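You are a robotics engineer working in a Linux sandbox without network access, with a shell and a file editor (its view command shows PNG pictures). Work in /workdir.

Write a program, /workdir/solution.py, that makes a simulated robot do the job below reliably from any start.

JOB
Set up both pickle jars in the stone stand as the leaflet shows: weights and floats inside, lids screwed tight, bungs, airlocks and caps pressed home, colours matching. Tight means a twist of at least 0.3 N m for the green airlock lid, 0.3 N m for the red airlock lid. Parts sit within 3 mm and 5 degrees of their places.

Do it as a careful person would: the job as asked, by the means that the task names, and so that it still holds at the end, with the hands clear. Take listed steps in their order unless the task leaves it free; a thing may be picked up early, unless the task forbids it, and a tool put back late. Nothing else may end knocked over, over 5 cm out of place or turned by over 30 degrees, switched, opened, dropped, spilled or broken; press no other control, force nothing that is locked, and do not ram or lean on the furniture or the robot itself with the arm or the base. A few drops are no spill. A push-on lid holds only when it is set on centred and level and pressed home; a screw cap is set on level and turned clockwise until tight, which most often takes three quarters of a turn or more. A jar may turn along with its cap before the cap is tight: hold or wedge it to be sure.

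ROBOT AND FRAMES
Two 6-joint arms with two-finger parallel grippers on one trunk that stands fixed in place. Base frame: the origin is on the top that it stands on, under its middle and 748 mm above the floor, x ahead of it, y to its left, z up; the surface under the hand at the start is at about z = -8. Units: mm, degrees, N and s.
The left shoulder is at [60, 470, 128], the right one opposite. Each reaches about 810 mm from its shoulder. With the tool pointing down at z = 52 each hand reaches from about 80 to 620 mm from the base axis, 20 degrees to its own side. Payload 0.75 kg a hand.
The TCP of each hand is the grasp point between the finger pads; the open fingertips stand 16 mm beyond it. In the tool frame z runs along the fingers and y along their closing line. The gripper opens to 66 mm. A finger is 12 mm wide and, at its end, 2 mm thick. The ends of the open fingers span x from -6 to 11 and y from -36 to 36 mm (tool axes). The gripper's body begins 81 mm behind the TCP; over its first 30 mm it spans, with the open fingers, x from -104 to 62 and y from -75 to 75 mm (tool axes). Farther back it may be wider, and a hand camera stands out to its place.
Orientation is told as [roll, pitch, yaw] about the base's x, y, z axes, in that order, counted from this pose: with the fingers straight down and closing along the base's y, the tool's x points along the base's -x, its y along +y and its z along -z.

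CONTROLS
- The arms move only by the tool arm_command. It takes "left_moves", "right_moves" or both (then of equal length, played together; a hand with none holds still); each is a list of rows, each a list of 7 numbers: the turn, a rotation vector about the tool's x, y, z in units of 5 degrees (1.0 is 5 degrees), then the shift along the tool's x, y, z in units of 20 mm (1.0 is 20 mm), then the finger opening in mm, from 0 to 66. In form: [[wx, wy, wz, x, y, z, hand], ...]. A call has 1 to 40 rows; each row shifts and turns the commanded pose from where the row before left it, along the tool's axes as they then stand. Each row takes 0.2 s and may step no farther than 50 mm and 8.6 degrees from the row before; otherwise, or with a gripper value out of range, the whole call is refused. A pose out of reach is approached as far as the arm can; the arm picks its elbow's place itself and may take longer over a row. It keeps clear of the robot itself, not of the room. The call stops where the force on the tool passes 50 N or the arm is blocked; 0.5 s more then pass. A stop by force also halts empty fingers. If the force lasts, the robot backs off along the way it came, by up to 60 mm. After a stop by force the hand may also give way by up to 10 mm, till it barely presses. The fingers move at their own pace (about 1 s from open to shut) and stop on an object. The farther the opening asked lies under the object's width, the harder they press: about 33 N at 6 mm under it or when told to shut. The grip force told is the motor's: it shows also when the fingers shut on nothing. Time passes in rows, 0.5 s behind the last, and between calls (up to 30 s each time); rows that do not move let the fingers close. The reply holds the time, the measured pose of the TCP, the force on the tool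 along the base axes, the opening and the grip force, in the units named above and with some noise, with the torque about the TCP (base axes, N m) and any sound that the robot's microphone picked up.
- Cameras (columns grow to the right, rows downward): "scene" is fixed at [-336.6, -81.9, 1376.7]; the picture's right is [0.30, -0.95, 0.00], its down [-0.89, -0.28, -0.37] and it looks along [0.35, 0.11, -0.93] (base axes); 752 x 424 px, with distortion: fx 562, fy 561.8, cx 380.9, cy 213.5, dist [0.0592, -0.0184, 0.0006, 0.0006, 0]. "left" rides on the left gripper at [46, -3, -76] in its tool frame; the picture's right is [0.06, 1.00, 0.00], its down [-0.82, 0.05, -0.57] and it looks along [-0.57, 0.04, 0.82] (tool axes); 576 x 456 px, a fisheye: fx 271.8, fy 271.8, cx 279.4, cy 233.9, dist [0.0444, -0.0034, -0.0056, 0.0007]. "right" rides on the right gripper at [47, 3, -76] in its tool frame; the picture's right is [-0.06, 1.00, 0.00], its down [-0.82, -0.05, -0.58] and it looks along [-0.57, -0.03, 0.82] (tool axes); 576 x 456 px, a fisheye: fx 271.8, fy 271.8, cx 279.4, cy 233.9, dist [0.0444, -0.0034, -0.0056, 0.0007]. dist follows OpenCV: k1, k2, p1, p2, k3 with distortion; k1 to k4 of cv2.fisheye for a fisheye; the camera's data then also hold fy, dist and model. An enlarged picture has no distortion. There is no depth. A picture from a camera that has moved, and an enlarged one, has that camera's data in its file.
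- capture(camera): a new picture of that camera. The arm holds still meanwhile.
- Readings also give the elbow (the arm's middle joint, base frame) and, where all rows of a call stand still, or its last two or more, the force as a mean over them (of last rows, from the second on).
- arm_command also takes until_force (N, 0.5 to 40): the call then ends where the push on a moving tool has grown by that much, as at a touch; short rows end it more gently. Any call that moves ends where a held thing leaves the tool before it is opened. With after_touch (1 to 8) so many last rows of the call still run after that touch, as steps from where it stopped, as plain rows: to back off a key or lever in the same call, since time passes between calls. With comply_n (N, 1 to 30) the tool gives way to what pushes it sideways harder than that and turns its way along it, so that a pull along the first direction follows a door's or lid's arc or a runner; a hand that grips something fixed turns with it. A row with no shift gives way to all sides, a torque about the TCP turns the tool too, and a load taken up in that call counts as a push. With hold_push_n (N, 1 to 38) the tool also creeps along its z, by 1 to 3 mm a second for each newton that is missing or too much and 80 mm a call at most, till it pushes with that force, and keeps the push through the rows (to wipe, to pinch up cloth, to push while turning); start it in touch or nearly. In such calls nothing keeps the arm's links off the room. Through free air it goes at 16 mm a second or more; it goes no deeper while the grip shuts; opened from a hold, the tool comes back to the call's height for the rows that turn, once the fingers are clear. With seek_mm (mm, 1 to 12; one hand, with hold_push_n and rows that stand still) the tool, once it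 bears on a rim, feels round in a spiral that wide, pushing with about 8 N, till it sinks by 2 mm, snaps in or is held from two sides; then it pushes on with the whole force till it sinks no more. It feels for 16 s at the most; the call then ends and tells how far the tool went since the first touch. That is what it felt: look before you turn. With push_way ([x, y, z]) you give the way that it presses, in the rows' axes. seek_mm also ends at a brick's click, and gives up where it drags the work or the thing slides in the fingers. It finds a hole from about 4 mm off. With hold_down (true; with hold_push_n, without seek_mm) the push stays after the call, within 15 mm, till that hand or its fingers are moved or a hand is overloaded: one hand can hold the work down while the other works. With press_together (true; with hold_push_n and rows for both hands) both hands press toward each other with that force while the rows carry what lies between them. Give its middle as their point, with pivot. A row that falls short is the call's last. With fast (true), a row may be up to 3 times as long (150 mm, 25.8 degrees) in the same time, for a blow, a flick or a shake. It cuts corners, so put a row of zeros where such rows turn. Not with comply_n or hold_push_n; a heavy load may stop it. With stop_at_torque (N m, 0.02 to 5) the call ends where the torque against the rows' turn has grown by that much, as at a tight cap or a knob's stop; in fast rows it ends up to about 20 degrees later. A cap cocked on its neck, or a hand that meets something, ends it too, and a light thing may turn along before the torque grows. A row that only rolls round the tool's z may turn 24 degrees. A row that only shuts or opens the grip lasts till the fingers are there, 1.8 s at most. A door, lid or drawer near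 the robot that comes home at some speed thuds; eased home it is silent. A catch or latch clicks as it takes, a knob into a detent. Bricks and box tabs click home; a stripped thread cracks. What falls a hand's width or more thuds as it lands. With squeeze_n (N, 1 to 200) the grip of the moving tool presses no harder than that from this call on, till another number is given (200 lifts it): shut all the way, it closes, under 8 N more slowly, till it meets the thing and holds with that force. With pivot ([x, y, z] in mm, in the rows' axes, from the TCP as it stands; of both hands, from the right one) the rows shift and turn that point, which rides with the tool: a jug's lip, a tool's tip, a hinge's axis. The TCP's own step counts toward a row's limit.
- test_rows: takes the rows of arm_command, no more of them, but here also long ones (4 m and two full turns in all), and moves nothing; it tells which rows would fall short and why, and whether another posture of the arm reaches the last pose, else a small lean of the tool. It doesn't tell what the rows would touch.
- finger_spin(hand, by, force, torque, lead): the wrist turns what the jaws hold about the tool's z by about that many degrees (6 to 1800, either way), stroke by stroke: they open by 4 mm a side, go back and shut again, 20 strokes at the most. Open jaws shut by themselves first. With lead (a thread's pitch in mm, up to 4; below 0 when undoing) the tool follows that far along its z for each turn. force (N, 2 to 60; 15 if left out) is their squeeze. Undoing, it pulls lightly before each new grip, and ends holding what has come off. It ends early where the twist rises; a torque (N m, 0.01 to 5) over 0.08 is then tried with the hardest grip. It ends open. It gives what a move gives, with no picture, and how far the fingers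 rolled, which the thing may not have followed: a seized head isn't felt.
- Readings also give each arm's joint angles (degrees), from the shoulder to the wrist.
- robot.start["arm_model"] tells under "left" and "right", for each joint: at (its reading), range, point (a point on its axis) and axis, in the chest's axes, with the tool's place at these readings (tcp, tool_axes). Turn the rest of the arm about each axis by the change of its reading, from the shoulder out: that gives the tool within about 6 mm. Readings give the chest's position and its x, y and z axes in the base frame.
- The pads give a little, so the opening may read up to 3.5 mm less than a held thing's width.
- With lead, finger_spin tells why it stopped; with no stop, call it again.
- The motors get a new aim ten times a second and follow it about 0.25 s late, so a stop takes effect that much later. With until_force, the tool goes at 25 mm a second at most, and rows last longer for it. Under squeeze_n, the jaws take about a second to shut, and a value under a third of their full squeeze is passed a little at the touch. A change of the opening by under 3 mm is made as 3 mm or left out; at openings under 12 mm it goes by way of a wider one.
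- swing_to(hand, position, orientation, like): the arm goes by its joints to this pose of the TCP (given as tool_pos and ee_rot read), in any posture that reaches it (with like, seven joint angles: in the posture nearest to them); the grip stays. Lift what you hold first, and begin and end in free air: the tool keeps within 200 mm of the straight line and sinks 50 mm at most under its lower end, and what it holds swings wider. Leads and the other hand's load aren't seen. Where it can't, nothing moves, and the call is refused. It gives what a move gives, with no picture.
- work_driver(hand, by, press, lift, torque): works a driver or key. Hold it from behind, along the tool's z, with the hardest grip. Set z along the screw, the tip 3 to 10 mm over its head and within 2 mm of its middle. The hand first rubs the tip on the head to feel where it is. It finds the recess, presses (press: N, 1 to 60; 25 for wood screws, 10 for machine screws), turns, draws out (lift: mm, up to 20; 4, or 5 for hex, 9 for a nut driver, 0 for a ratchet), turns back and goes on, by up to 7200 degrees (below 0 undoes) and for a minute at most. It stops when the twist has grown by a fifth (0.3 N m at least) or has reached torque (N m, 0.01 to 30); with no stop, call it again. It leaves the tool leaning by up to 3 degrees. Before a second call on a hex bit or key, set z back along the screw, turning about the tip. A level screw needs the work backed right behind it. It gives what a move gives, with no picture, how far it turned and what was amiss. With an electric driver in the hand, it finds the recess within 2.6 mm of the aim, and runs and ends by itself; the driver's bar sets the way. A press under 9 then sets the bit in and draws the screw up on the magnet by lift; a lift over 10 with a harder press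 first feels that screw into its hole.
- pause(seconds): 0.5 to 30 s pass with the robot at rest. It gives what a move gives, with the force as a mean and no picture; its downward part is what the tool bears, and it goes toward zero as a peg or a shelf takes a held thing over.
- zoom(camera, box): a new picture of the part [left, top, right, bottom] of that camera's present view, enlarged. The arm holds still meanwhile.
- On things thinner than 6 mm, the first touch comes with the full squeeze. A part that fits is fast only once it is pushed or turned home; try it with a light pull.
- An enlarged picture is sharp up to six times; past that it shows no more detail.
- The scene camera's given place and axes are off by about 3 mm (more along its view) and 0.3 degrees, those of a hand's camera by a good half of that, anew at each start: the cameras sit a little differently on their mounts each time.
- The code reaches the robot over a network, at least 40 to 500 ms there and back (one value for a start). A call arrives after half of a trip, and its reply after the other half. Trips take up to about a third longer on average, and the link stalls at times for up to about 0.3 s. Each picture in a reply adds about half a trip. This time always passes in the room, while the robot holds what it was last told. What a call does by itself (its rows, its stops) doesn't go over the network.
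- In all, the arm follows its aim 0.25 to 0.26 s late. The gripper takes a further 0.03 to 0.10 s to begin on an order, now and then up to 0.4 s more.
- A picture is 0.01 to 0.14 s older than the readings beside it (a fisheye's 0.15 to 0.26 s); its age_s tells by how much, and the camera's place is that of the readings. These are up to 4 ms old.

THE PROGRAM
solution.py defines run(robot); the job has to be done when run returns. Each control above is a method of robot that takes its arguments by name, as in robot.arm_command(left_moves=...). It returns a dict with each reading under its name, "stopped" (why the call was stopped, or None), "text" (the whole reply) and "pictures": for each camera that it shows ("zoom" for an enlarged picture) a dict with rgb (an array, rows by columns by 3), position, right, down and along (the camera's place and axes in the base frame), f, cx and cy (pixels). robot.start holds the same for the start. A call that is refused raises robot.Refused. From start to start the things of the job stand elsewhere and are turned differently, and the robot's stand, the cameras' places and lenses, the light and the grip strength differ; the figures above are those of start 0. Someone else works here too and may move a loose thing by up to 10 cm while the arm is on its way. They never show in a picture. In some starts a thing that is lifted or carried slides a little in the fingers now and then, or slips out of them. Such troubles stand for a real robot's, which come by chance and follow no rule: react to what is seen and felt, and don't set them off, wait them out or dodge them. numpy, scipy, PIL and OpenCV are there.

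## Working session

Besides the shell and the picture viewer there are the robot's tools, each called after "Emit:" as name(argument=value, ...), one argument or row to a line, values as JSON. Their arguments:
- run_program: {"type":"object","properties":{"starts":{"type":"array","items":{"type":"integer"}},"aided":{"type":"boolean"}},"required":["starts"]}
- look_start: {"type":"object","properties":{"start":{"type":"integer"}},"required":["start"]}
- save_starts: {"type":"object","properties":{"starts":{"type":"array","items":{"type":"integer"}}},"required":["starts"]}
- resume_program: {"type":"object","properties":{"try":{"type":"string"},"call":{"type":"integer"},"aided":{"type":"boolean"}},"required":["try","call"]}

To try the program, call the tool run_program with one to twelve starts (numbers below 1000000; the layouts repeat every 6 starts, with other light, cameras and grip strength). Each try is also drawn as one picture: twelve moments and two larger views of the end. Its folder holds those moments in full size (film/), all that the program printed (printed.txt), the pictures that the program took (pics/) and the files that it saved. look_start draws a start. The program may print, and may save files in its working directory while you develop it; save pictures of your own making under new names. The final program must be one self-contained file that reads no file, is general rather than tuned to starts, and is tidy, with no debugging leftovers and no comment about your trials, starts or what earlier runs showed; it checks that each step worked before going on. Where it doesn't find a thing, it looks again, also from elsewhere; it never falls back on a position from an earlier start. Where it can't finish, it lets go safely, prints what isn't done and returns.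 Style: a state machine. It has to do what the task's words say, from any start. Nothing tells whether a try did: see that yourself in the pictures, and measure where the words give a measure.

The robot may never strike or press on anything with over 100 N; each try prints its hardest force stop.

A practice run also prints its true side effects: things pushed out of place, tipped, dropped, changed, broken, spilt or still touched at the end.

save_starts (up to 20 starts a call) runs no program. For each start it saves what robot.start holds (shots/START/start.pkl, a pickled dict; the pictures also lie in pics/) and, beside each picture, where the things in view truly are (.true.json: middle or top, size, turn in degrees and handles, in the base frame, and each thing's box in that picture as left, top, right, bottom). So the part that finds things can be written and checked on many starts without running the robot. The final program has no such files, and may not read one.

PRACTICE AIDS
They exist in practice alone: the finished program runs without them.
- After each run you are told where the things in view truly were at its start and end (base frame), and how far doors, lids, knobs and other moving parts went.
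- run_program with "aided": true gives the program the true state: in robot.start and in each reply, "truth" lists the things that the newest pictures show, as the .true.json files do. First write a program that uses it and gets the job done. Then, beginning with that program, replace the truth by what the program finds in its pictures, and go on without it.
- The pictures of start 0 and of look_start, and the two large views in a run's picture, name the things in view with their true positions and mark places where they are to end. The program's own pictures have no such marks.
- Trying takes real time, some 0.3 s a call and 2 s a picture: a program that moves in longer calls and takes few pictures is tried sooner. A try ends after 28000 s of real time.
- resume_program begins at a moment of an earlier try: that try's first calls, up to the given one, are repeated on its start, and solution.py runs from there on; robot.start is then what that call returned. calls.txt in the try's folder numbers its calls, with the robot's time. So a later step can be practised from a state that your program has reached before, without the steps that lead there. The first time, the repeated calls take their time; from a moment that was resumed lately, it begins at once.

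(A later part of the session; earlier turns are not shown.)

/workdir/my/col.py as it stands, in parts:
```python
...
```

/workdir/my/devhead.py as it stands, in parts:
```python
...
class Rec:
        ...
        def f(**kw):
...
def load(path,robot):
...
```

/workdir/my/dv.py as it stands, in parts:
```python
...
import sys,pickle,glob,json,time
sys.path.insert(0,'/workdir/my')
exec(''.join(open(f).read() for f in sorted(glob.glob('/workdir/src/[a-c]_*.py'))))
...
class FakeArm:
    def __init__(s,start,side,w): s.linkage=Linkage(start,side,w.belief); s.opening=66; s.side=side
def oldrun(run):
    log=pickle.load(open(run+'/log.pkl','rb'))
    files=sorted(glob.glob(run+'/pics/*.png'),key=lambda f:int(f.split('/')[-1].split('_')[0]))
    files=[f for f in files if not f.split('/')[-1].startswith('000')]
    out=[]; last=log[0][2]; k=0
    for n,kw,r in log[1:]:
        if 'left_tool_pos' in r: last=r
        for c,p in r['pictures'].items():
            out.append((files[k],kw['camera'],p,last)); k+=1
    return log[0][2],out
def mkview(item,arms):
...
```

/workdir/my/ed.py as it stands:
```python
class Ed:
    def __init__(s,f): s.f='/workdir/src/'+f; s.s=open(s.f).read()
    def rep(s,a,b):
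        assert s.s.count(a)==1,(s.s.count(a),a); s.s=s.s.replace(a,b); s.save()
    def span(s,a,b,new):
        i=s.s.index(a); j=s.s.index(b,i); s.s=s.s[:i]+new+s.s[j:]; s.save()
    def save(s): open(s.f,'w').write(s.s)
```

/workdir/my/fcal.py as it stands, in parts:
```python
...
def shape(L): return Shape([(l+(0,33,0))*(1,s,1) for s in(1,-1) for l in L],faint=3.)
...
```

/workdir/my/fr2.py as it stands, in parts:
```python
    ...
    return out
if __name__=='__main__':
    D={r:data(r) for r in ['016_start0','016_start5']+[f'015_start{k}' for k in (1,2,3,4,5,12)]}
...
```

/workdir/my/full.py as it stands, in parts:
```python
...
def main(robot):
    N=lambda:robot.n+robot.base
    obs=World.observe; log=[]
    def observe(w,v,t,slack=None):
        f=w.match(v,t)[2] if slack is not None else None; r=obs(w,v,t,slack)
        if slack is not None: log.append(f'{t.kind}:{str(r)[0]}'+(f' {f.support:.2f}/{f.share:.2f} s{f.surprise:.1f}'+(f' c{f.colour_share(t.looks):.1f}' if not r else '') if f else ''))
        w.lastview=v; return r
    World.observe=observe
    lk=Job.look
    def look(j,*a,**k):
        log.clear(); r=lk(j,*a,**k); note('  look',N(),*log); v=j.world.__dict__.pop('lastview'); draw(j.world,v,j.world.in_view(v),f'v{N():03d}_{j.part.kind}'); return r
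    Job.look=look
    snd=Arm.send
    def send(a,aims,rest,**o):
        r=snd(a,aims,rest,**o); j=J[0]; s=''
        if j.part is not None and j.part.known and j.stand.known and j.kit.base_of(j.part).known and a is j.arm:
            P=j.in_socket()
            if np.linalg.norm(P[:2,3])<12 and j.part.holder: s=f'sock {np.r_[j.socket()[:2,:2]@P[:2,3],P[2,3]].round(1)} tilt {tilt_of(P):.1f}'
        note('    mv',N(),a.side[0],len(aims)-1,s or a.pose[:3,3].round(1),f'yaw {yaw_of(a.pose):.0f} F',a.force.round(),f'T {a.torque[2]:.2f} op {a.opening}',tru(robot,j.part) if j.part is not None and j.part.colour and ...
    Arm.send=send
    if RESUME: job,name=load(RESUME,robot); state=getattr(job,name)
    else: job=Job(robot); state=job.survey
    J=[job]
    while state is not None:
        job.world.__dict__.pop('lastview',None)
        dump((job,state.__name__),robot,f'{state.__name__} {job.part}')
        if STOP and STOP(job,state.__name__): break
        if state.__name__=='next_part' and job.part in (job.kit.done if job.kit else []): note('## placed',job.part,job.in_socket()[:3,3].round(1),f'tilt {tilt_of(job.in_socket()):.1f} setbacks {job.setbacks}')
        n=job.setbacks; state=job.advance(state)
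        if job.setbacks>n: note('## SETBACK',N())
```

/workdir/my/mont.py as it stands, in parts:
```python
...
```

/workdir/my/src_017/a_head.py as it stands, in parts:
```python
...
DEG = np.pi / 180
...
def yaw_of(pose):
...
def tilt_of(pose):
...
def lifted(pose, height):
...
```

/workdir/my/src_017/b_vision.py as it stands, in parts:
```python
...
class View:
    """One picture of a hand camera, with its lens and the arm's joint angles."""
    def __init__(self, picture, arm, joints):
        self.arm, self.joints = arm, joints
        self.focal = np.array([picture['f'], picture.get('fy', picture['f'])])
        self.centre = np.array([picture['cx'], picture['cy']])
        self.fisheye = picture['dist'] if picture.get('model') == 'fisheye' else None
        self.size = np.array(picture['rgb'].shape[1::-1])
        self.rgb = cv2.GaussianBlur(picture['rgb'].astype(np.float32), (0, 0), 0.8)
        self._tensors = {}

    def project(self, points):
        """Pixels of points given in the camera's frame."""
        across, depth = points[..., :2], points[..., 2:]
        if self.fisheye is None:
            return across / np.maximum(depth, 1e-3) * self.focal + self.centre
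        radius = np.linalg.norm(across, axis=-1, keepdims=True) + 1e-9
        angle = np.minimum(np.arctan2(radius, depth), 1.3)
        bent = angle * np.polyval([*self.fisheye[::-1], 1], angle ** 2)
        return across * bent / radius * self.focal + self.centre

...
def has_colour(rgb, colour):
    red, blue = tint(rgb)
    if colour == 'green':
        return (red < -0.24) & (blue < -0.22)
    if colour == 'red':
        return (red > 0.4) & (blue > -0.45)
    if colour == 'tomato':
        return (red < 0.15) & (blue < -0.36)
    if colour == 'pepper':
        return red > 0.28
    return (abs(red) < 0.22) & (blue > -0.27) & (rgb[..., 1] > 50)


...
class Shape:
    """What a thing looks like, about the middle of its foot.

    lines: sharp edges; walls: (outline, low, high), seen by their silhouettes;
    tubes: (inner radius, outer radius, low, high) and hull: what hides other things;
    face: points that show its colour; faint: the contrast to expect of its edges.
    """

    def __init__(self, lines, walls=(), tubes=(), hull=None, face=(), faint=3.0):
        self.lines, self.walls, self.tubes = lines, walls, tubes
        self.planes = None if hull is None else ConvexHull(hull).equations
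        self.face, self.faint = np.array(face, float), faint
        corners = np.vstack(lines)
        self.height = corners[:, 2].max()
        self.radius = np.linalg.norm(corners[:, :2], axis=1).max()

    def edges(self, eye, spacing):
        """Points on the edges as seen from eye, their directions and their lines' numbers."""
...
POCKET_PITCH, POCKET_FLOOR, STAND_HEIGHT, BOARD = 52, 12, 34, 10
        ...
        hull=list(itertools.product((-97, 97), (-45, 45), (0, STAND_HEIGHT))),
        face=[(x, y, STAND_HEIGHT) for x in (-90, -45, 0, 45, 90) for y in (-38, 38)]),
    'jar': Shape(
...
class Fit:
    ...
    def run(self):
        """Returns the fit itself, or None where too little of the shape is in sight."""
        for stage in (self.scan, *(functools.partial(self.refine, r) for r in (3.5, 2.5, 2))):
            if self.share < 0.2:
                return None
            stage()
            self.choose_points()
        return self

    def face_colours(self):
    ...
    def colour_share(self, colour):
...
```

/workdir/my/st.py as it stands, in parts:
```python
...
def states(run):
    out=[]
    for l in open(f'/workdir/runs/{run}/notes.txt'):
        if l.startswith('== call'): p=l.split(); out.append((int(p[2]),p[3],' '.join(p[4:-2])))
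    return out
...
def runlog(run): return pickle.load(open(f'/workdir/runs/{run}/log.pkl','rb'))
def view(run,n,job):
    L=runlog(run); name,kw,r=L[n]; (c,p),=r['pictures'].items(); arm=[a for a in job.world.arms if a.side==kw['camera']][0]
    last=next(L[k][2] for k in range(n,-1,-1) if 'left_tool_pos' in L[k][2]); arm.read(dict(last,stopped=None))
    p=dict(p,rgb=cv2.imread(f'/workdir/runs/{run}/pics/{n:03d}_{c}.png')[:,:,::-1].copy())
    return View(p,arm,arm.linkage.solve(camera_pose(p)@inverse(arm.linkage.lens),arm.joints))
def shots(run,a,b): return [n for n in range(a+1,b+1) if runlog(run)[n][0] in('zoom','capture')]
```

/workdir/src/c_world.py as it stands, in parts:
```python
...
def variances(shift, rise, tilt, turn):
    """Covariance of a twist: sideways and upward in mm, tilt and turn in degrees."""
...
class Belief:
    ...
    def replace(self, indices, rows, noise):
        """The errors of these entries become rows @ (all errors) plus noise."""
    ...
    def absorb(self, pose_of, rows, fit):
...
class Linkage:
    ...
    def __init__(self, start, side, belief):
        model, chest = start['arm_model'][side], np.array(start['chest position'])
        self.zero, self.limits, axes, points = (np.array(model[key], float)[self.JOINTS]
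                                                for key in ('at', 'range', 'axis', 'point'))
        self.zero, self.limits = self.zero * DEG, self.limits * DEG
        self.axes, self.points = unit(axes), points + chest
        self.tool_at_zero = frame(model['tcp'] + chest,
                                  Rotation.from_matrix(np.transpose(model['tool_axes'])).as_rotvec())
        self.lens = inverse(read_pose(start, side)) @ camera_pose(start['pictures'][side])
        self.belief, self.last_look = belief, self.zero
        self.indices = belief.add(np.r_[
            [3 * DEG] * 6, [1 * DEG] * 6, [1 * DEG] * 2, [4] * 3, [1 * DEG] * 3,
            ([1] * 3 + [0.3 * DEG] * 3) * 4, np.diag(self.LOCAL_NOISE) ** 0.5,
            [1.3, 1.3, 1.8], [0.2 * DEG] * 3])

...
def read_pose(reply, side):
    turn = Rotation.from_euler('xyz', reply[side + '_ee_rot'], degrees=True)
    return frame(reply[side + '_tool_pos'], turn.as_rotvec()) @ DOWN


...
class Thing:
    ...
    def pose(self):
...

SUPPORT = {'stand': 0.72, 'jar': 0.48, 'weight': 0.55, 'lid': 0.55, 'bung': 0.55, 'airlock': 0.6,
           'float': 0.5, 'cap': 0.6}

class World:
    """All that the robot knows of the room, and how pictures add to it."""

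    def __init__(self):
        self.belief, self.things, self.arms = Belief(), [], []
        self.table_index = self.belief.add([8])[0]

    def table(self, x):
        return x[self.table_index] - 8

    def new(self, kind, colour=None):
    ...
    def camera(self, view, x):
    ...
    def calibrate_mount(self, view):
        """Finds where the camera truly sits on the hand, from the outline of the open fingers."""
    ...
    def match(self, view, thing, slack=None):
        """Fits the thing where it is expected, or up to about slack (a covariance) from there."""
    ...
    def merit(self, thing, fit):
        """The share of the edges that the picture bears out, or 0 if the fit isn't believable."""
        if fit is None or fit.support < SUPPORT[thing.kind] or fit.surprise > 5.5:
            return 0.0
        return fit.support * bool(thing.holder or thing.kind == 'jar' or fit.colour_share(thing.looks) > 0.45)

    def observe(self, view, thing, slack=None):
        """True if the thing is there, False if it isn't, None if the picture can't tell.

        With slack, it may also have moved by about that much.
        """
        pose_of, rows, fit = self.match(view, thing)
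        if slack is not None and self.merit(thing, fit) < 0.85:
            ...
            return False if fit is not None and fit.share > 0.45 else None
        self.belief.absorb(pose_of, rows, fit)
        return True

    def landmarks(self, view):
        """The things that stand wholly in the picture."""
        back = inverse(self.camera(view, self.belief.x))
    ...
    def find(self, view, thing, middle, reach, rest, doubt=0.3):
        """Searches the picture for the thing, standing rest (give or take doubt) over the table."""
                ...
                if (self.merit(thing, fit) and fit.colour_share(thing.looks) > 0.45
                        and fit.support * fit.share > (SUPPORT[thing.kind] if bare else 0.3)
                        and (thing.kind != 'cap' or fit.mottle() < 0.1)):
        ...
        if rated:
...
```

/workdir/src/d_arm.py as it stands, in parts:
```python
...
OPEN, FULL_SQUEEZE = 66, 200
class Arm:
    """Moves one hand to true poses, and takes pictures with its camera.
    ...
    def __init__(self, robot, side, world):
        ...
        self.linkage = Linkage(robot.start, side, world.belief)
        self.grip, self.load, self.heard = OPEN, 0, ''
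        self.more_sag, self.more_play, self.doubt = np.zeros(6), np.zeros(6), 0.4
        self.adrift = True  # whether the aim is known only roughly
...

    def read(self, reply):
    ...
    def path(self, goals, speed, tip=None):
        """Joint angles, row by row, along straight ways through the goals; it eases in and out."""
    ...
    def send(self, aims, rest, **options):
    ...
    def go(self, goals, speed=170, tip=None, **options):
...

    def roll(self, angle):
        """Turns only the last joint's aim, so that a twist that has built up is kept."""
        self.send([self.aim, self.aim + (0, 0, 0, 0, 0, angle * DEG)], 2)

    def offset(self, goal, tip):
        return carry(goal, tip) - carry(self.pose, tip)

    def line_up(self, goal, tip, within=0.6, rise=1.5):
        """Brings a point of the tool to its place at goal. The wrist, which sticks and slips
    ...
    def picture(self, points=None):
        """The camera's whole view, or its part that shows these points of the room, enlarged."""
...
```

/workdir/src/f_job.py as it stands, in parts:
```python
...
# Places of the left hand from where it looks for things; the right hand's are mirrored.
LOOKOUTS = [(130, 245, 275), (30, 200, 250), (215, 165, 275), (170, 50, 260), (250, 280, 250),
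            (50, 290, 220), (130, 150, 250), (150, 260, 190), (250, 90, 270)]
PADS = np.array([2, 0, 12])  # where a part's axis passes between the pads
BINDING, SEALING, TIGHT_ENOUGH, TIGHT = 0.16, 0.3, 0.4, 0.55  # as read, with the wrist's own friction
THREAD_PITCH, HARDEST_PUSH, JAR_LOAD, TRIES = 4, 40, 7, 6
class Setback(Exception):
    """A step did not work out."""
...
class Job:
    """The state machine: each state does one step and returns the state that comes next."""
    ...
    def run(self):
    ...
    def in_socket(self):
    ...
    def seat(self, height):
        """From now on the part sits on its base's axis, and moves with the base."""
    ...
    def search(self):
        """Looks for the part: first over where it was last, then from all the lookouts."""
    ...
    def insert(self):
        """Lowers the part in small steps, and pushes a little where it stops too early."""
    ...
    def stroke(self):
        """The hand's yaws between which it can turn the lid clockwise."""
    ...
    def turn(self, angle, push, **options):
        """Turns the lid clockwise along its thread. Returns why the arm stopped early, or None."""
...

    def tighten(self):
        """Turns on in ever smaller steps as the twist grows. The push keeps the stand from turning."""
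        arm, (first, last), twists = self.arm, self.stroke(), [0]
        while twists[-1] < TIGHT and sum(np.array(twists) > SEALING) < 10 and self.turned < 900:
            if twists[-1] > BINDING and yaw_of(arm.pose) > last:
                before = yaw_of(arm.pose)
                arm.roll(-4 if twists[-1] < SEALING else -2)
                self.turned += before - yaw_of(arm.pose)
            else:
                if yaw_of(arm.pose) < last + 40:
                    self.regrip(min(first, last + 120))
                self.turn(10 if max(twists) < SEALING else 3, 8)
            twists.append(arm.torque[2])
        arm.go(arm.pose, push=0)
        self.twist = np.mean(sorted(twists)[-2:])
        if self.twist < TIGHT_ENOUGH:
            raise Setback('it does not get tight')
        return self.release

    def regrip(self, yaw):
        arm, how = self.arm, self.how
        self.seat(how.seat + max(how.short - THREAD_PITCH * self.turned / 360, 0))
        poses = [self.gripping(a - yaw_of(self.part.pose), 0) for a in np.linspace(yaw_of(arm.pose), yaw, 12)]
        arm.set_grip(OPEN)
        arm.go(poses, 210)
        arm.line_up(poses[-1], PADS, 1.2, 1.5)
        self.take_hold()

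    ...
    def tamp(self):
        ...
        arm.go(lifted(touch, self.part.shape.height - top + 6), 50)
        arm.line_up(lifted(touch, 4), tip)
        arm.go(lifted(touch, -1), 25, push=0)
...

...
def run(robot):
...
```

```bash
cd /workdir && head -14 runs/022_start22/calls.txt | cut -c1-80; ls runs/022_start22/pics | grep png | head -12 | tr '\n' ' '; ls runs/022_start22/pics | grep -c png; grep -c "zoom\|capture" runs/022_start22/calls.txt
```

```text
1 2.7 s arm_command
2 5.9 s arm_command
3 6.7 s swing_to
4 11.5 s arm_command
5 11.5 s zoom
6 17.3 s arm_command
7 17.4 s zoom
8 21.4 s arm_command
9 21.5 s zoom
10 24.8 s arm_command
11 24.9 s zoom
12 28.2 s arm_command
13 29.0 s swing_to
14 33.8 s arm_command
000_left.png 000_right.png 000_scene.png 007_zoom.png 010_zoom.png 012_zoom.png 015_zoom.png 020_zoom.png 023_zoom.png 028_zoom.png 030_zoom.png 039_left.png 138
135
```

```bash
cd /workdir && python3 - <<'E'
s=open('my/st.py').read()
s=s.replace("cv2.imread(f'/workdir/runs/{run}/pics/{n:03d}_{c}.png')","cv2.imread(picfile(run,n))")
s+='''@functools.lru_cache(50)
def picfiles(run):
    F=sorted((f for f in glob.glob(f'/workdir/runs/{run}/pics/*.png') if '/000_' not in f),key=lambda f:int(f.split('/')[-1].split('_')[0]))
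    return dict(zip(shots(run,0,len(runlog(run))-1),F))
def picfile(run,n): return picfiles(run)[n]
'''
open('my/st.py','w').write(s)
E
python3 my/col.py
```

```text
start4 l stan -1/-7 weig 7/-17 floa 2/-5 lid -47/-59 cap -37/-45 bung -63/-74 airl -36/-49 near -36/-68 jar -9/-80
start4 r stan 3/-8 weig 12/-18 floa 4/-7 lid 83/-5 cap 94/-16 bung 108/-15 airl 75/-28 near 76/-21 jar 70/-46
start5 l stan -4/-7 weig 5/-16 floa -0/-0 lid -41/-51 cap -50/-64 bung -59/-68 airl -32/-55 near -33/-70 jar -7/-70
start5 r stan -3/-8 weig 6/-15 floa -0/-1 lid 71/-2 cap 89/-5 bung 95/-17 airl 77/-6 near 80/-8 jar 75/-24
start0 l stan -7/-0 weig 2/-8 floa -0/0 lid -52/-48 cap -48/-47 bung -60/-57 airl -43/-39 near -38/-55 jar -16/-71
start0 r stan -8/3 weig 1/-6 floa -4/3 lid 67/-7 cap 78/5 bung 85/-9 airl 65/-16 near 61/-9 jar 58/-47
start1 l stan -5/3 weig 1/-7 floa -1/3 lid -43/-35 cap -45/-41 bung -63/-58 airl -35/-36 near -33/-44 jar -10/-52
start1 r stan -10/6 weig -4/-4 floa -3/0 lid 57/-7 cap 68/1 bung 88/-5 airl 56/-3 near 54/-3 jar 51/-18
start2 l stan -8/-6 weig 0/-15 floa -1/-1 lid -55/-59 cap -57/-61 bung -74/-79 airl -45/-52 near -43/-70 jar -16/-74
start2 r stan -10/-7 weig -1/-17 floa -5/-5 lid 76/-10 cap 88/-3 bung 105/-11 airl 72/-17 near 74/-16 jar 65/-46
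start22 l stan 10/6 weig 15/-0 floa 3/2 lid -25/-36 cap -27/-38 bung -44/-50 airl -22/-32 jar 3/-50
start22 r stan 4/7 weig 12/-0 floa 0/-0 lid 70/14 cap 95/15 bung 95/-4 airl 62/-4 near 70/-2 jar 60/-23
start23 l stan -6/-1 weig 2/-7 floa -1/-1 lid -48/-48 cap -50/-47 bung -67/-71 airl -32/-42 near -37/-60 jar -11/-61
start23 r stan -1/-7 weig 8/-14 floa 3/-7 lid 78/-8 cap 95/-12 bung 108/-2 airl 73/-4 near 77/-6 jar 73/-33
start24 l stan -2/-3 weig 4/-9 floa 3/-2 lid -41/-46 cap -60/-59 bung -67/-63 airl -41/-46 near -38/-64 jar -9/-71
start24 r stan -4/0 weig 3/-7 floa -0/1 lid 64/-7 cap 96/-20 bung 98/-38 airl 74/-18 near 74/-15 jar 59/-45
start25 l stan -8/1 weig -0/-8 floa -4/3 lid -45/-39 cap -44/-36 bung -60/-58 airl -39/-40 near -39/-52 jar -14/-51
start25 r stan -5/-1 weig 3/-11 floa -2/-0 lid 65/-9 cap 81/-5 bung 89/-6 airl 67/-15 near 62/-12 jar 51/-35
start3 l stan -13/-7 weig -4/-16 floa -8/-3 lid -64/-59 cap -63/-68 bung -73/-82 airl -50/-51 near -50/-67 jar -19/-82
start3 r stan -12/-7 weig -0/-13 floa -2/-2 lid 71/-18 cap 103/7 bung 100/7 airl 59/-20 near 67/-16 jar 57/-32
```

```bash
cd /workdir && cat > /tmp/e3.py <<'E'
import sys; sys.path.insert(0,'/workdir/my')
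from ed import Ed
e=Ed('b_vision.py')
e.rep("self.rgb = cv2.GaussianBlur(picture['rgb'].astype(np.float32), (0, 0), 0.8)","self.rgb = cv2.GaussianBlur(np.float32(picture['rgb'] / arm.cast), (0, 0), 0.8)")
e.rep("(red < -0.24) & (blue < -0.22)","(red < -0.17) & (blue < -0.2)")
e.rep('''    face: points that show its colour; faint: the contrast to expect of its edges.
''','''    face: points that show its colour; faint: the contrast to expect of its edges;
    least: the share of its edges that has to be in sight.
''')
e.rep("face=(), faint=3.0):","face=(), faint=3.0, least=0.2):")
e.rep("self.face, self.faint = np.array(face, float), faint","self.face, self.faint, self.least = np.array(face, float), faint, least")
e.rep("for y in (-38, 38)]),","for y in (-38, 38)], least=0.1),")
e.rep("if self.share < 0.2:","if self.share < self.shape.least:")
e=Ed('c_world.py')
e.rep('''        if fit is None or fit.support < SUPPORT[thing.kind] or fit.surprise > 5.5:
            return 0.0
        return fit.support * bool(thing.holder or thing.kind == 'jar' or fit.colour_share(thing.looks) > 0.45)
''','''        return fit.support if fit and fit.support > SUPPORT[thing.kind] and fit.surprise < 5.5 else 0.0
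''')
e.rep('''        self.belief.absorb(pose_of, rows, fit)
        return True
''','''        self.belief.absorb(pose_of, rows, fit)
        if thing.kind == 'stand' and fit.share > 0.7:
            view.balance(np.median(fit.face_colours(), axis=0))
        return True
''')
e=Ed('b_vision.py')
e.rep('''    def project(self''','''    def balance(self, grey):
        """Takes the cast that a grey thing shows out of this and all later pictures of the camera."""
        self.rgb /= grey / grey.mean()
        self.arm.cast *= grey / grey.mean()

    def project(self''')
e=Ed('d_arm.py')
e.rep("        self.grip, self.load, self.heard = OPEN, 0, ''\n","        self.grip, self.load, self.heard, self.cast = OPEN, 0, '', np.ones(3)\n")
e=Ed('f_job.py')
e.rep("LOOKOUTS = [(130, 245, 275), (30, 200, 250), (215, 165, 275), (170, 50, 260), (250, 280, 250),","LOOKOUTS = [(170, 50, 260), (215, 165, 275), (130, 245, 275), (30, 200, 250), (250, 280, 250),")
e.rep("arm.line_up(lifted(touch, 4), tip)","arm.line_up(lifted(touch, 4), tip, 1.4, 2)")
E
python3 /tmp/e3.py; sed -i 's/s.opening=66; s.side=side/s.opening=66; s.side=side; s.cast=np.ones(3)/' my/dv.py
cat > my/t2.py <<'E'
# every kind is searched for in every survey picture; misses and false finds are listed
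from dv import *
REST={'bung':1.3,'airlock':2}
def test(run):
    L=pickle.load(open(run+'/log.pkl','rb')); start,items=oldrun(run); T={}
    try: n1=[int(l.split()[2]) for l in open(run+'/notes.txt') if l.startswith('== call')][1]
    except Exception: n1=len(L)
    items=[it for it in items[:sum(n in('zoom','capture') for n,_,_ in L[:n1+1])] if 'zoom' in it[0]]
    for n,kw,r in L[:n1+1]:
        for t in r.get('truth') or []:
            if 'size' in t: T[(t['name'].split()[-1],t['centre'][1]>0 if 'stand' not in t['name'] else 0)]=t
    w=World(); arms={h:FakeArm(start,h,w) for h in('left','right')}
    for h in arms: w.calibrate_mount(View(start['pictures'][h],arms[h],None))
    stand=w.new('stand'); out=[]; S=collections.defaultdict(list)
    for h,c in(('left','green'),('right','red')):
        K=[w.new(k,c) for k in('lid','cap','bung','weight','float','airlock','jar')]
        I=sorted((it for it in items if it[1]==h),key=lambda it:abs(it[3][h+'_tool_pos'][1]))
        for it in I:
            v=mkview(it,arms); mid=it[3][h+'_tool_pos'][:2]
            for t in w.landmarks(v): w.observe(v,t,variances(3,1,2*(t.kind=='airlock'),6))
            for t in [stand]+K:
                if not t.known: w.find(v,t,mid,200,0 if t is stand else BOARD+REST.get(t.kind,0))
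        E=np.array([t.pose[:2,3]-T[t.kind,h=='left']['centre'][:2] if t.known else (np.nan,)*2 for t in K]); E-=np.nanmedian(E,0)
        out+=[f'{h[0]} {t.kind} WRONG {e.round()}' for t,e in zip(K,E) if not abs(e).max()<9]
        for it in I:
            v=mkview(it,arms); mid=it[3][h+'_tool_pos'][:2]
            for k,t in enumerate(K):
                if not t.known: continue
                f=w.match(v,t)[2]; P=t.pose; vis=f is not None and f.share>0.9 and abs(P[:2,3]-mid).max()<195
                keep=(w.belief.x.copy(),w.belief.cov.copy(),[u.anchor for u in K])
                for u in K[k:]: u.anchor=None
                r=w.find(v,t,mid,200,BOARD+REST.get(t.kind,0))
                if r and np.linalg.norm((t.pose-P)[:2,3])>6: out.append(f'{h[0]} {t.kind} FALSE {it[0][-12:-9]} {t.pose[:2,3].round()}')
                elif vis and not r: out.append(f'{h[0]} {t.kind} miss {it[0][-12:-9]} {f.support:.2f} c{f.colour_share(t.looks):.1f}')
                if vis: S[t.kind].append(f.support)
                w.belief.x,w.belief.cov=keep[:2]
                for u,a in zip(K,keep[2]): u.anchor=a
    print(run[5:],sum(map(len,S.values())),'; '.join(out),flush=True)
if __name__=='__main__':
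    import multiprocessing as mp
    cv2.setNumThreads(1)
    with mp.Pool(2) as p: p.map(test,sys.argv[1:],1)
E
time OMP_NUM_THREADS=1 python3 my/t2.py runs/022_start* runs/017_start[45]
```

```text
022_start0 38 
022_start1 39 
022_start22 30 r weight miss 023 0.94 c1.0
022_start2 35 
022_start23 35 r weight miss 024 0.90 c1.0
022_start24 39 
022_start25 38 
022_start3 30 r weight WRONG [-313.   22.]; r weight miss 026 0.54 c1.0; r weight FALSE 023 [ 229. -298.]
017_start4 30 
017_start5 40 
real	4m4.658s
user	7m4.369s
sys	0m4.589s
```

```bash
cd /workdir/runs && ls 022_start3/pics | grep png | head -12 | tr '\n' ' '; python3 ../my/mont.py /tmp/m.png 3 0.7 022_start3/pics/020_zoom.png 022_start3/pics/026_zoom.png 022_start22/pics/023_zoom.png
```

```text
000_left.png 000_right.png 000_scene.png 007_zoom.png 010_zoom.png 012_zoom.png 015_zoom.png 017_zoom.png 023_zoom.png 026_zoom.png 031_zoom.png 033_zoom.png [ WARN:0@0.008] global loadsave.cpp:275 findDecoder imread_('022_start3/pics/020_zoom.png'): can't open/read file: check file path/integrity
Traceback (most recent call last):
  File "/workdir/runs/../my/mont.py", line 6, in <module>
    im=cv2.imread(f); im=cv2.resize(im,None,fx=scale,fy=scale,interpolation=cv2.INTER_AREA if scale<1 else cv2.INTER_CUBIC)
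                         ~~~~~~~~~~^^^^^^^^^^^^^^^^^^^^^^^^^^^^^^^^^^^^^^^^^^^^^^^^^^^^^^^^^^^^^^^^^^^^^^^^^^^^^^^^^^^^^^^^
cv2.error: OpenCV(4.12.0) /io/opencv/modules/imgproc/src/resize.cpp:4208: error: (-215:Assertion failed) !ssize.empty() in function 'resize'
```

```bash
cd /workdir/runs && python3 ../my/mont.py /tmp/m.png 3 0.7 022_start3/pics/023_zoom.png 022_start3/pics/026_zoom.png 022_start22/pics/023_zoom.png
```

```text
(no output)
```

View /tmp/m.png

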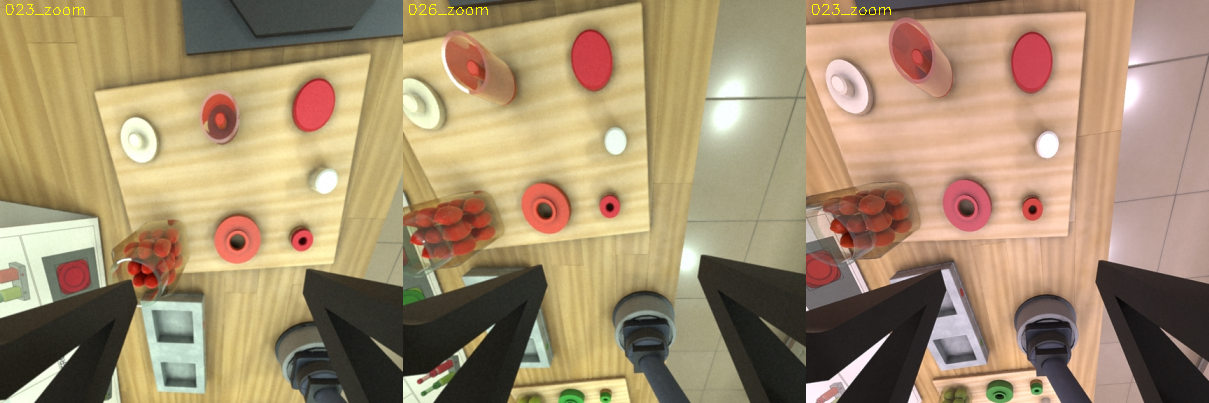

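```bash
cd /workdir && sed -e 's/^                keep=(w.belief.*/                if vis: S[t.kind].append(f.support*f.share)\n                continue/' -e "s/^    print(run\[5:\].*/    return dict(S)/" -e "s/    with mp.Pool(2) as p: p.map(test,sys.argv\[1:\],1)/    with mp.Pool(2) as p: R=p.map(test,sys.argv[1:],1)\n    for k in R[0]: print(k,np.percentile(sum((r.get(k,[]) for r in R),[]),[0,3,10,25,50]))/" my/t2.py > my/t3.py; time OMP_NUM_THREADS=1 python3 my/t3.py runs/022_start* runs/017_start[45]
```

```text
lid [0.75 0.8  0.9  0.94 0.97]
bung [0.77 0.79 0.82 0.85 0.89]
jar [0.5  0.54 0.58 0.65 0.7 ]
cap [0.87 0.89 0.9  0.91 0.95]
float [0.55 0.59 0.61 0.66 0.79]
weight [0.54 0.89 0.91 0.91 0.94]
airlock [0.79 0.8  0.81 0.83 0.88]
real	1m37.326s
user	2m52.345s
sys	0m2.439s
```

```bash
cd /workdir && cat > /tmp/e4.py <<'E'
import sys; sys.path.insert(0,'/workdir/my')
from ed import Ed
e=Ed('c_world.py')
e.span("SUPPORT = {","\n\nclass World","""# The share of a thing's edges that a picture has to bear out: to follow it, and to find it anew.
SUPPORT = {'stand': (0.72, 0.72), 'jar': (0.48, 0.48), 'weight': (0.6, 0.72), 'lid': (0.55, 0.62),
           'bung': (0.55, 0.62), 'airlock': (0.6, 0.65), 'float': (0.5, 0.5), 'cap': (0.6, 0.7)}
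""")
e.rep("fit.support > SUPPORT[thing.kind] and","fit.support > SUPPORT[thing.kind][0] and")
e.rep("(SUPPORT[thing.kind] if bare","(SUPPORT[thing.kind][1] if bare")
E
python3 /tmp/e4.py
python3 - <<'E'
s=open('/workdir/my/full.py').read()
s=s.replace("f=w.match(v,t)[2] if slack is not None else None; r=obs(w,v,t,slack)\n        if slack is not None:","f=w.match(v,t)[2] if t in want else None; r=obs(w,v,t,slack)\n        if t in want:")
s=s.replace("obs=World.observe; log=[]","obs=World.observe; log=[]; want=[]").replace("log.clear(); r=lk(j,*a,**k);","log.clear(); want[:]=a; r=lk(j,*a,**k); want.clear();")
s=s.replace("f'tilt {tilt_of(job.in_socket()):.1f} setbacks {job.setbacks}')","f'setbacks {job.setbacks}')").replace("job.part,job.in_socket()[:3,3].round(1),","job.part,last[0],")
s=s.replace("    snd=Arm.send","    st=Job.seat; last=['']\n    def seat(j,h): P=j.in_socket(); last[0]=f'{(P[:3,3]-(0,0,h)).round(1)} tilt {tilt_of(P):.1f}'+(f' turned {j.turned:.0f} twist {j.twist:.2f}' if j.turned else ''); st(j,h)\n    Job.seat=seat\n    snd=Arm.send")
open('/workdir/my/full.py','w').write(s)
E
cat > my/tw.py <<'E'
# twist readings while tightening, with the stand's true turn
import sys,re,pickle
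for run in sys.argv[1:]:
    L=pickle.load(open(run+'/log.pkl','rb')); on=False; base=int(open(run+'/notes.txt').readline().split()[2])
    def sy(n):
        return next((t['yaw'] for k in range(n-base,0,-1) for t in L[k][2].get('truth') or [] if t['name']=='jar stand'),0)
    for l in open(run+'/notes.txt'):
        p=l.split()
        if l.startswith('=='):
            if on: print(run[5:],c,' '.join(o),f'| hand {y0-y:.0f} stand {sy(int(p[2]))-s0:.0f}')
            on=p[3]=='tighten'; o=[]; c=p[4]; y0=None
            if on: s0=sy(int(p[2]))
        elif on and p[0]=='mv':
            y=float(re.search(r'yaw (\S+)',l)[1]); y0=y if y0 is None else y0
            o.append(str(round(100*float(re.search(r' T (\S+)',l)[1]))))
E
python3 my/tw.py runs/022_start*
```

```text
022_start0 green 6 4 0 -3 3 14 19 21 27 32 32 33 60 7 | hand -44 stand 0
022_start0 red 4 7 14 24 -15 32 -15 37 -10 34 -2 33 2 34 -9 32 -5 33 -5 53 9 61 12 | hand 43 stand 0
022_start1 green 5 5 15 23 30 31 33 34 38 31 61 20 | hand 44 stand -1
022_start1 red 6 7 10 18 -11 27 -9 33 -2 31 -2 33 -2 31 -1 51 -5 53 2 55 15 | hand 48 stand -2
022_start2 green 7 12 17 29 32 40 45 50 48 51 55 11 | hand 37 stand 0
022_start2 red 7 5 10 30 -2 34 -12 38 -1 38 -2 41 -3 46 -5 33 -2 41 -5 41 7 43 5 43 10 | hand 39 stand 0
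022_start22 green 3 6 12 27 28 38 37 36 40 66 7 | hand 42 stand -1
022_start22 red 9 4 8 18 -7 20 -16 25 -14 35 -3 36 -2 37 -7 53 7 48 3 59 -1 | hand 52 stand 0
022_start23 green 5 10 15 24 28 34 34 31 35 54 106 5 | hand 43 stand 0
022_start23 red 4 5 0 -5 3 4 5 14 28 -14 25 -9 121 23 | hand -43 stand -1
022_start24 green 11 1 -3 3 5 7 14 31 39 42 42 49 50 46 47 51 101 20 | hand -37 stand 0
022_start24 red 10 8 12 26 -9 37 -1 40 0 41 -2 42 -3 47 15 43 12 48 12 50 12 51 10 54 3 | hand 40 stand 0
022_start25 green 9 10 15 32 34 37 41 43 49 53 51 52 54 10 | hand 46 stand 0
022_start25 red 8 7 11 28 -16 36 -5 41 -5 41 0 41 -4 40 2 45 -6 46 -3 48 2 50 12 52 13 | hand 45 stand 0
022_start3 green 6 4 11 18 28 31 31 35 33 34 70 15 | hand 45 stand -1
022_start3 red 5 9 9 20 -13 27 -9 29 -8 34 -9 70 10 | hand 48 stand 0
```

```bash
cd /workdir && grep -ho "crack\|thud\|click" runs/022_*/notes.txt | sort | uniq -c; cat > /tmp/e5.py <<'E'
import sys; sys.path.insert(0,'/workdir/my')
from ed import Ed
e=Ed('d_arm.py')
e.span("    def roll","    def offset",'''    def roll(self, angle):
        """Turns about the tool's z by the last joint alone, so that push and twist are kept up."""
        way = np.sign(self.linkage.axes[5] @ self.linkage.tool_at_zero[:3, 2])
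        self.send([self.aim, self.aim + (0, 0, 0, 0, 0, way * angle * DEG)], 2)

''')
e=Ed('f_job.py')
e.rep("BINDING, SEALING, TIGHT_ENOUGH, TIGHT = 0.16, 0.3, 0.4, 0.55  # as read, with the wrist's own friction","# Twists on a lid in N m, as read: with the wrist's own friction.\nBINDING, SEALING, TIGHT, HARDEST_TWIST = 0.14, 0.22, 0.35, 0.7")
e.span("    def tighten","    def regrip",'''    def tighten(self):
        """Turns on in ever smaller steps as the twist grows. The push keeps the stand from turning."""
        arm, (first, last), twists = self.arm, self.stroke(), np.zeros(3)
        while not self.at_its_stop(twists) and self.turned < 900:
            recent, before = twists[-2:].max(), yaw_of(arm.pose)
            if recent > BINDING and before > last:
                arm.roll(1.5 if recent > SEALING else 4)
                self.turned += before - yaw_of(arm.pose)
            else:
                if before < last + 45:
                    self.regrip(min(first, last + 120))
                self.turn(10 if max(recent, self.twist) < BINDING else 2, min(13 + 4 * self.setbacks, 21))
            twists = np.r_[twists, arm.torque[2]]
        arm.go(arm.pose, push=0)
        self.twist = twists[-2:].mean()
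        if self.twist < TIGHT:
            raise Setback('it does not get tight')
        return self.release

    @staticmethod
    def at_its_stop(twists):
        """Whether the twist has leapt up, or has stayed level for so long that the stand must be turning."""
        leapt = twists[-1] > np.clip(twists[-3:-1].mean() + 0.14, TIGHT + 0.12, HARDEST_TWIST)
        return leapt or np.sum(twists > max(0.85 * np.median(twists[-3:]), SEALING)) > 12

''')
e.rep("self.twist < TIGHT_ENOUGH","self.twist < TIGHT")
E
python3 /tmp/e5.py; my/build.sh my/full.py
cat > my/sum.py <<'E'
# short account of full runs
import sys,re,pickle,collections,numpy as np
HOME={'jar':61,'weight':110,'lid':124.5,'bung':138,'airlock':166.5,'float':180,'cap':200}
for run in sys.argv[1:]:
    L=pickle.load(open(run+'/log.pkl','rb')); T={}; lines=open(run+'/notes.txt').read().split('\n')
    heard=collections.Counter(str(r.get('heard')) for _,_,r in L if r.get('heard'))
    for _,_,r in L:
        for t in r.get('truth') or []:
            if 'size' in t: T[t['name'].split()[-1],t['centre'][1]>T.get(('stand',0),{'centre':[0,0]})['centre'][1] if 'stand' not in t['name'] else 0]=t
    bad=[f"{k}{'RL'[int(s)]} {t['centre']} t{t['tilt']}" for (k,s),t in T.items() if k in HOME and (abs(t['centre'][2]-T['stand',0]['centre'][2]-HOME[k])>1.1 or t['tilt']>2 or np.linalg.norm(np.subtract(t['centre'],T['jar',s]['centre'])[:2])>2.3)]
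    worst=[]
    for l in lines:
        m=re.match(r'## placed (\w+ \w+) \[(.*)\] tilt (\S+)(.*)setb',l)
        if m:
            o=np.array(m[2].split(),float)
            if np.linalg.norm(o[:2])>1.6 or abs(o[2])>1.6 or float(m[3])>2 or 'lid' in m[1]: worst.append(f"{m[1]} {o} t{m[3]}{m[4]}".replace('  ',' ') if 'lid' not in m[1] or abs(o).max()>1.6 else m[4].strip())
    fails=[' '.join(l.split()[1:]) for l in lines if l.startswith('  look') and re.search(r'(?<!stand):[FN]|stand:F',l) and 'bung:F' not in l]
    fz=max(max(abs(r[s+'_contact_force'][2]) for s in('left','right')) for _,_,r in L if 'left_contact_force' in r)
    print(run[5:],dict(heard),f'Fmax {fz:.0f}','tamp'*sum(l.startswith('==') and ' tamp ' in l for l in lines),'TRUTH-BAD '+'; '.join(bad) if bad else 'truth ok' if T else '','|','; '.join(worst),'|','; '.join(fails[:4]),'| setbacks',[l.split()[-1] for l in lines if 'SETBACK' in l])
E
python3 my/sum.py runs/022_start2[345]
```

```text
022_start23 {'snap': 6} Fmax 32  truth ok | green jar [-0. -0. 12.] t0.0 ; red jar [ 0. 0. 12.] t0.0 ; green weight [ 0.  0. 104.] t0.0 ; red weight [ 0.  0. 104.] t0.0 ; green lid [ -0.  0. 119.] t0.0 ; red lid [ 0.  0. 119.] t0.0 ; green bung [ 0. -0. 15.] t0.0 ; red bung [ 0. 0. 15.] t0.0 ; green float [ 0. 0. 33.] t0.0 ; red float [-0. -0. 33.] t0.0 ; green cap [-0.  0. 64.3] t0.0 ; red cap [-0. -0. 64.3] t0.0  |  | setbacks []
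022_start24 {'snap': 6} Fmax 38  truth ok | green jar [-0. 0. 12.] t0.0 ; red jar [ 0. 0. 12.] t0.0 ; green weight [ -0.  0. 104.] t0.0 ; red weight [ 0.  0. 104.] t0.0 ; green lid [ 0.  0. 119.] t0.0 ; red lid [ 0.  0. 119.] t0.0 ; green bung [-0. 0. 15.] t0.0 ; red bung [ 0. 0. 15.] t0.0 ; green float [-0. 0. 33.] t0.0 ; red float [ 0. 0. 33.] t0.0 ; green cap [-0. -0. 64.3] t0.0 ; red cap [ 0. -0. 64.3] t0.0  |  | setbacks ['394']
022_start25 {'snap': 6} Fmax 47 tamptamptamp truth ok | green jar [ 0. 0. 12.] t0.0 ; red jar [ 0. 0. 12.] t0.0 ; green weight [ 0. -0. 104.] t0.0 ; red weight [ 0.  0. 104.] t0.0 ; green lid [ 0.  0. 119.] t0.0 ; red lid [ 0.  0. 119.] t0.0 ; green bung [ 0. 0. 15.] t0.0 ; red bung [ 0. 0. 15.] t0.0 ; green float [ 0. -0. 33.] t0.0 ; red float [-0. 0. 33.] t0.0 ; green cap [ 0. -0. 64.3] t0.0 ; red cap [-0.  0. 64.3] t0.0  | 143 lid:F 0.06/1.00 s0.9 c0.0 | setbacks ['143']
```

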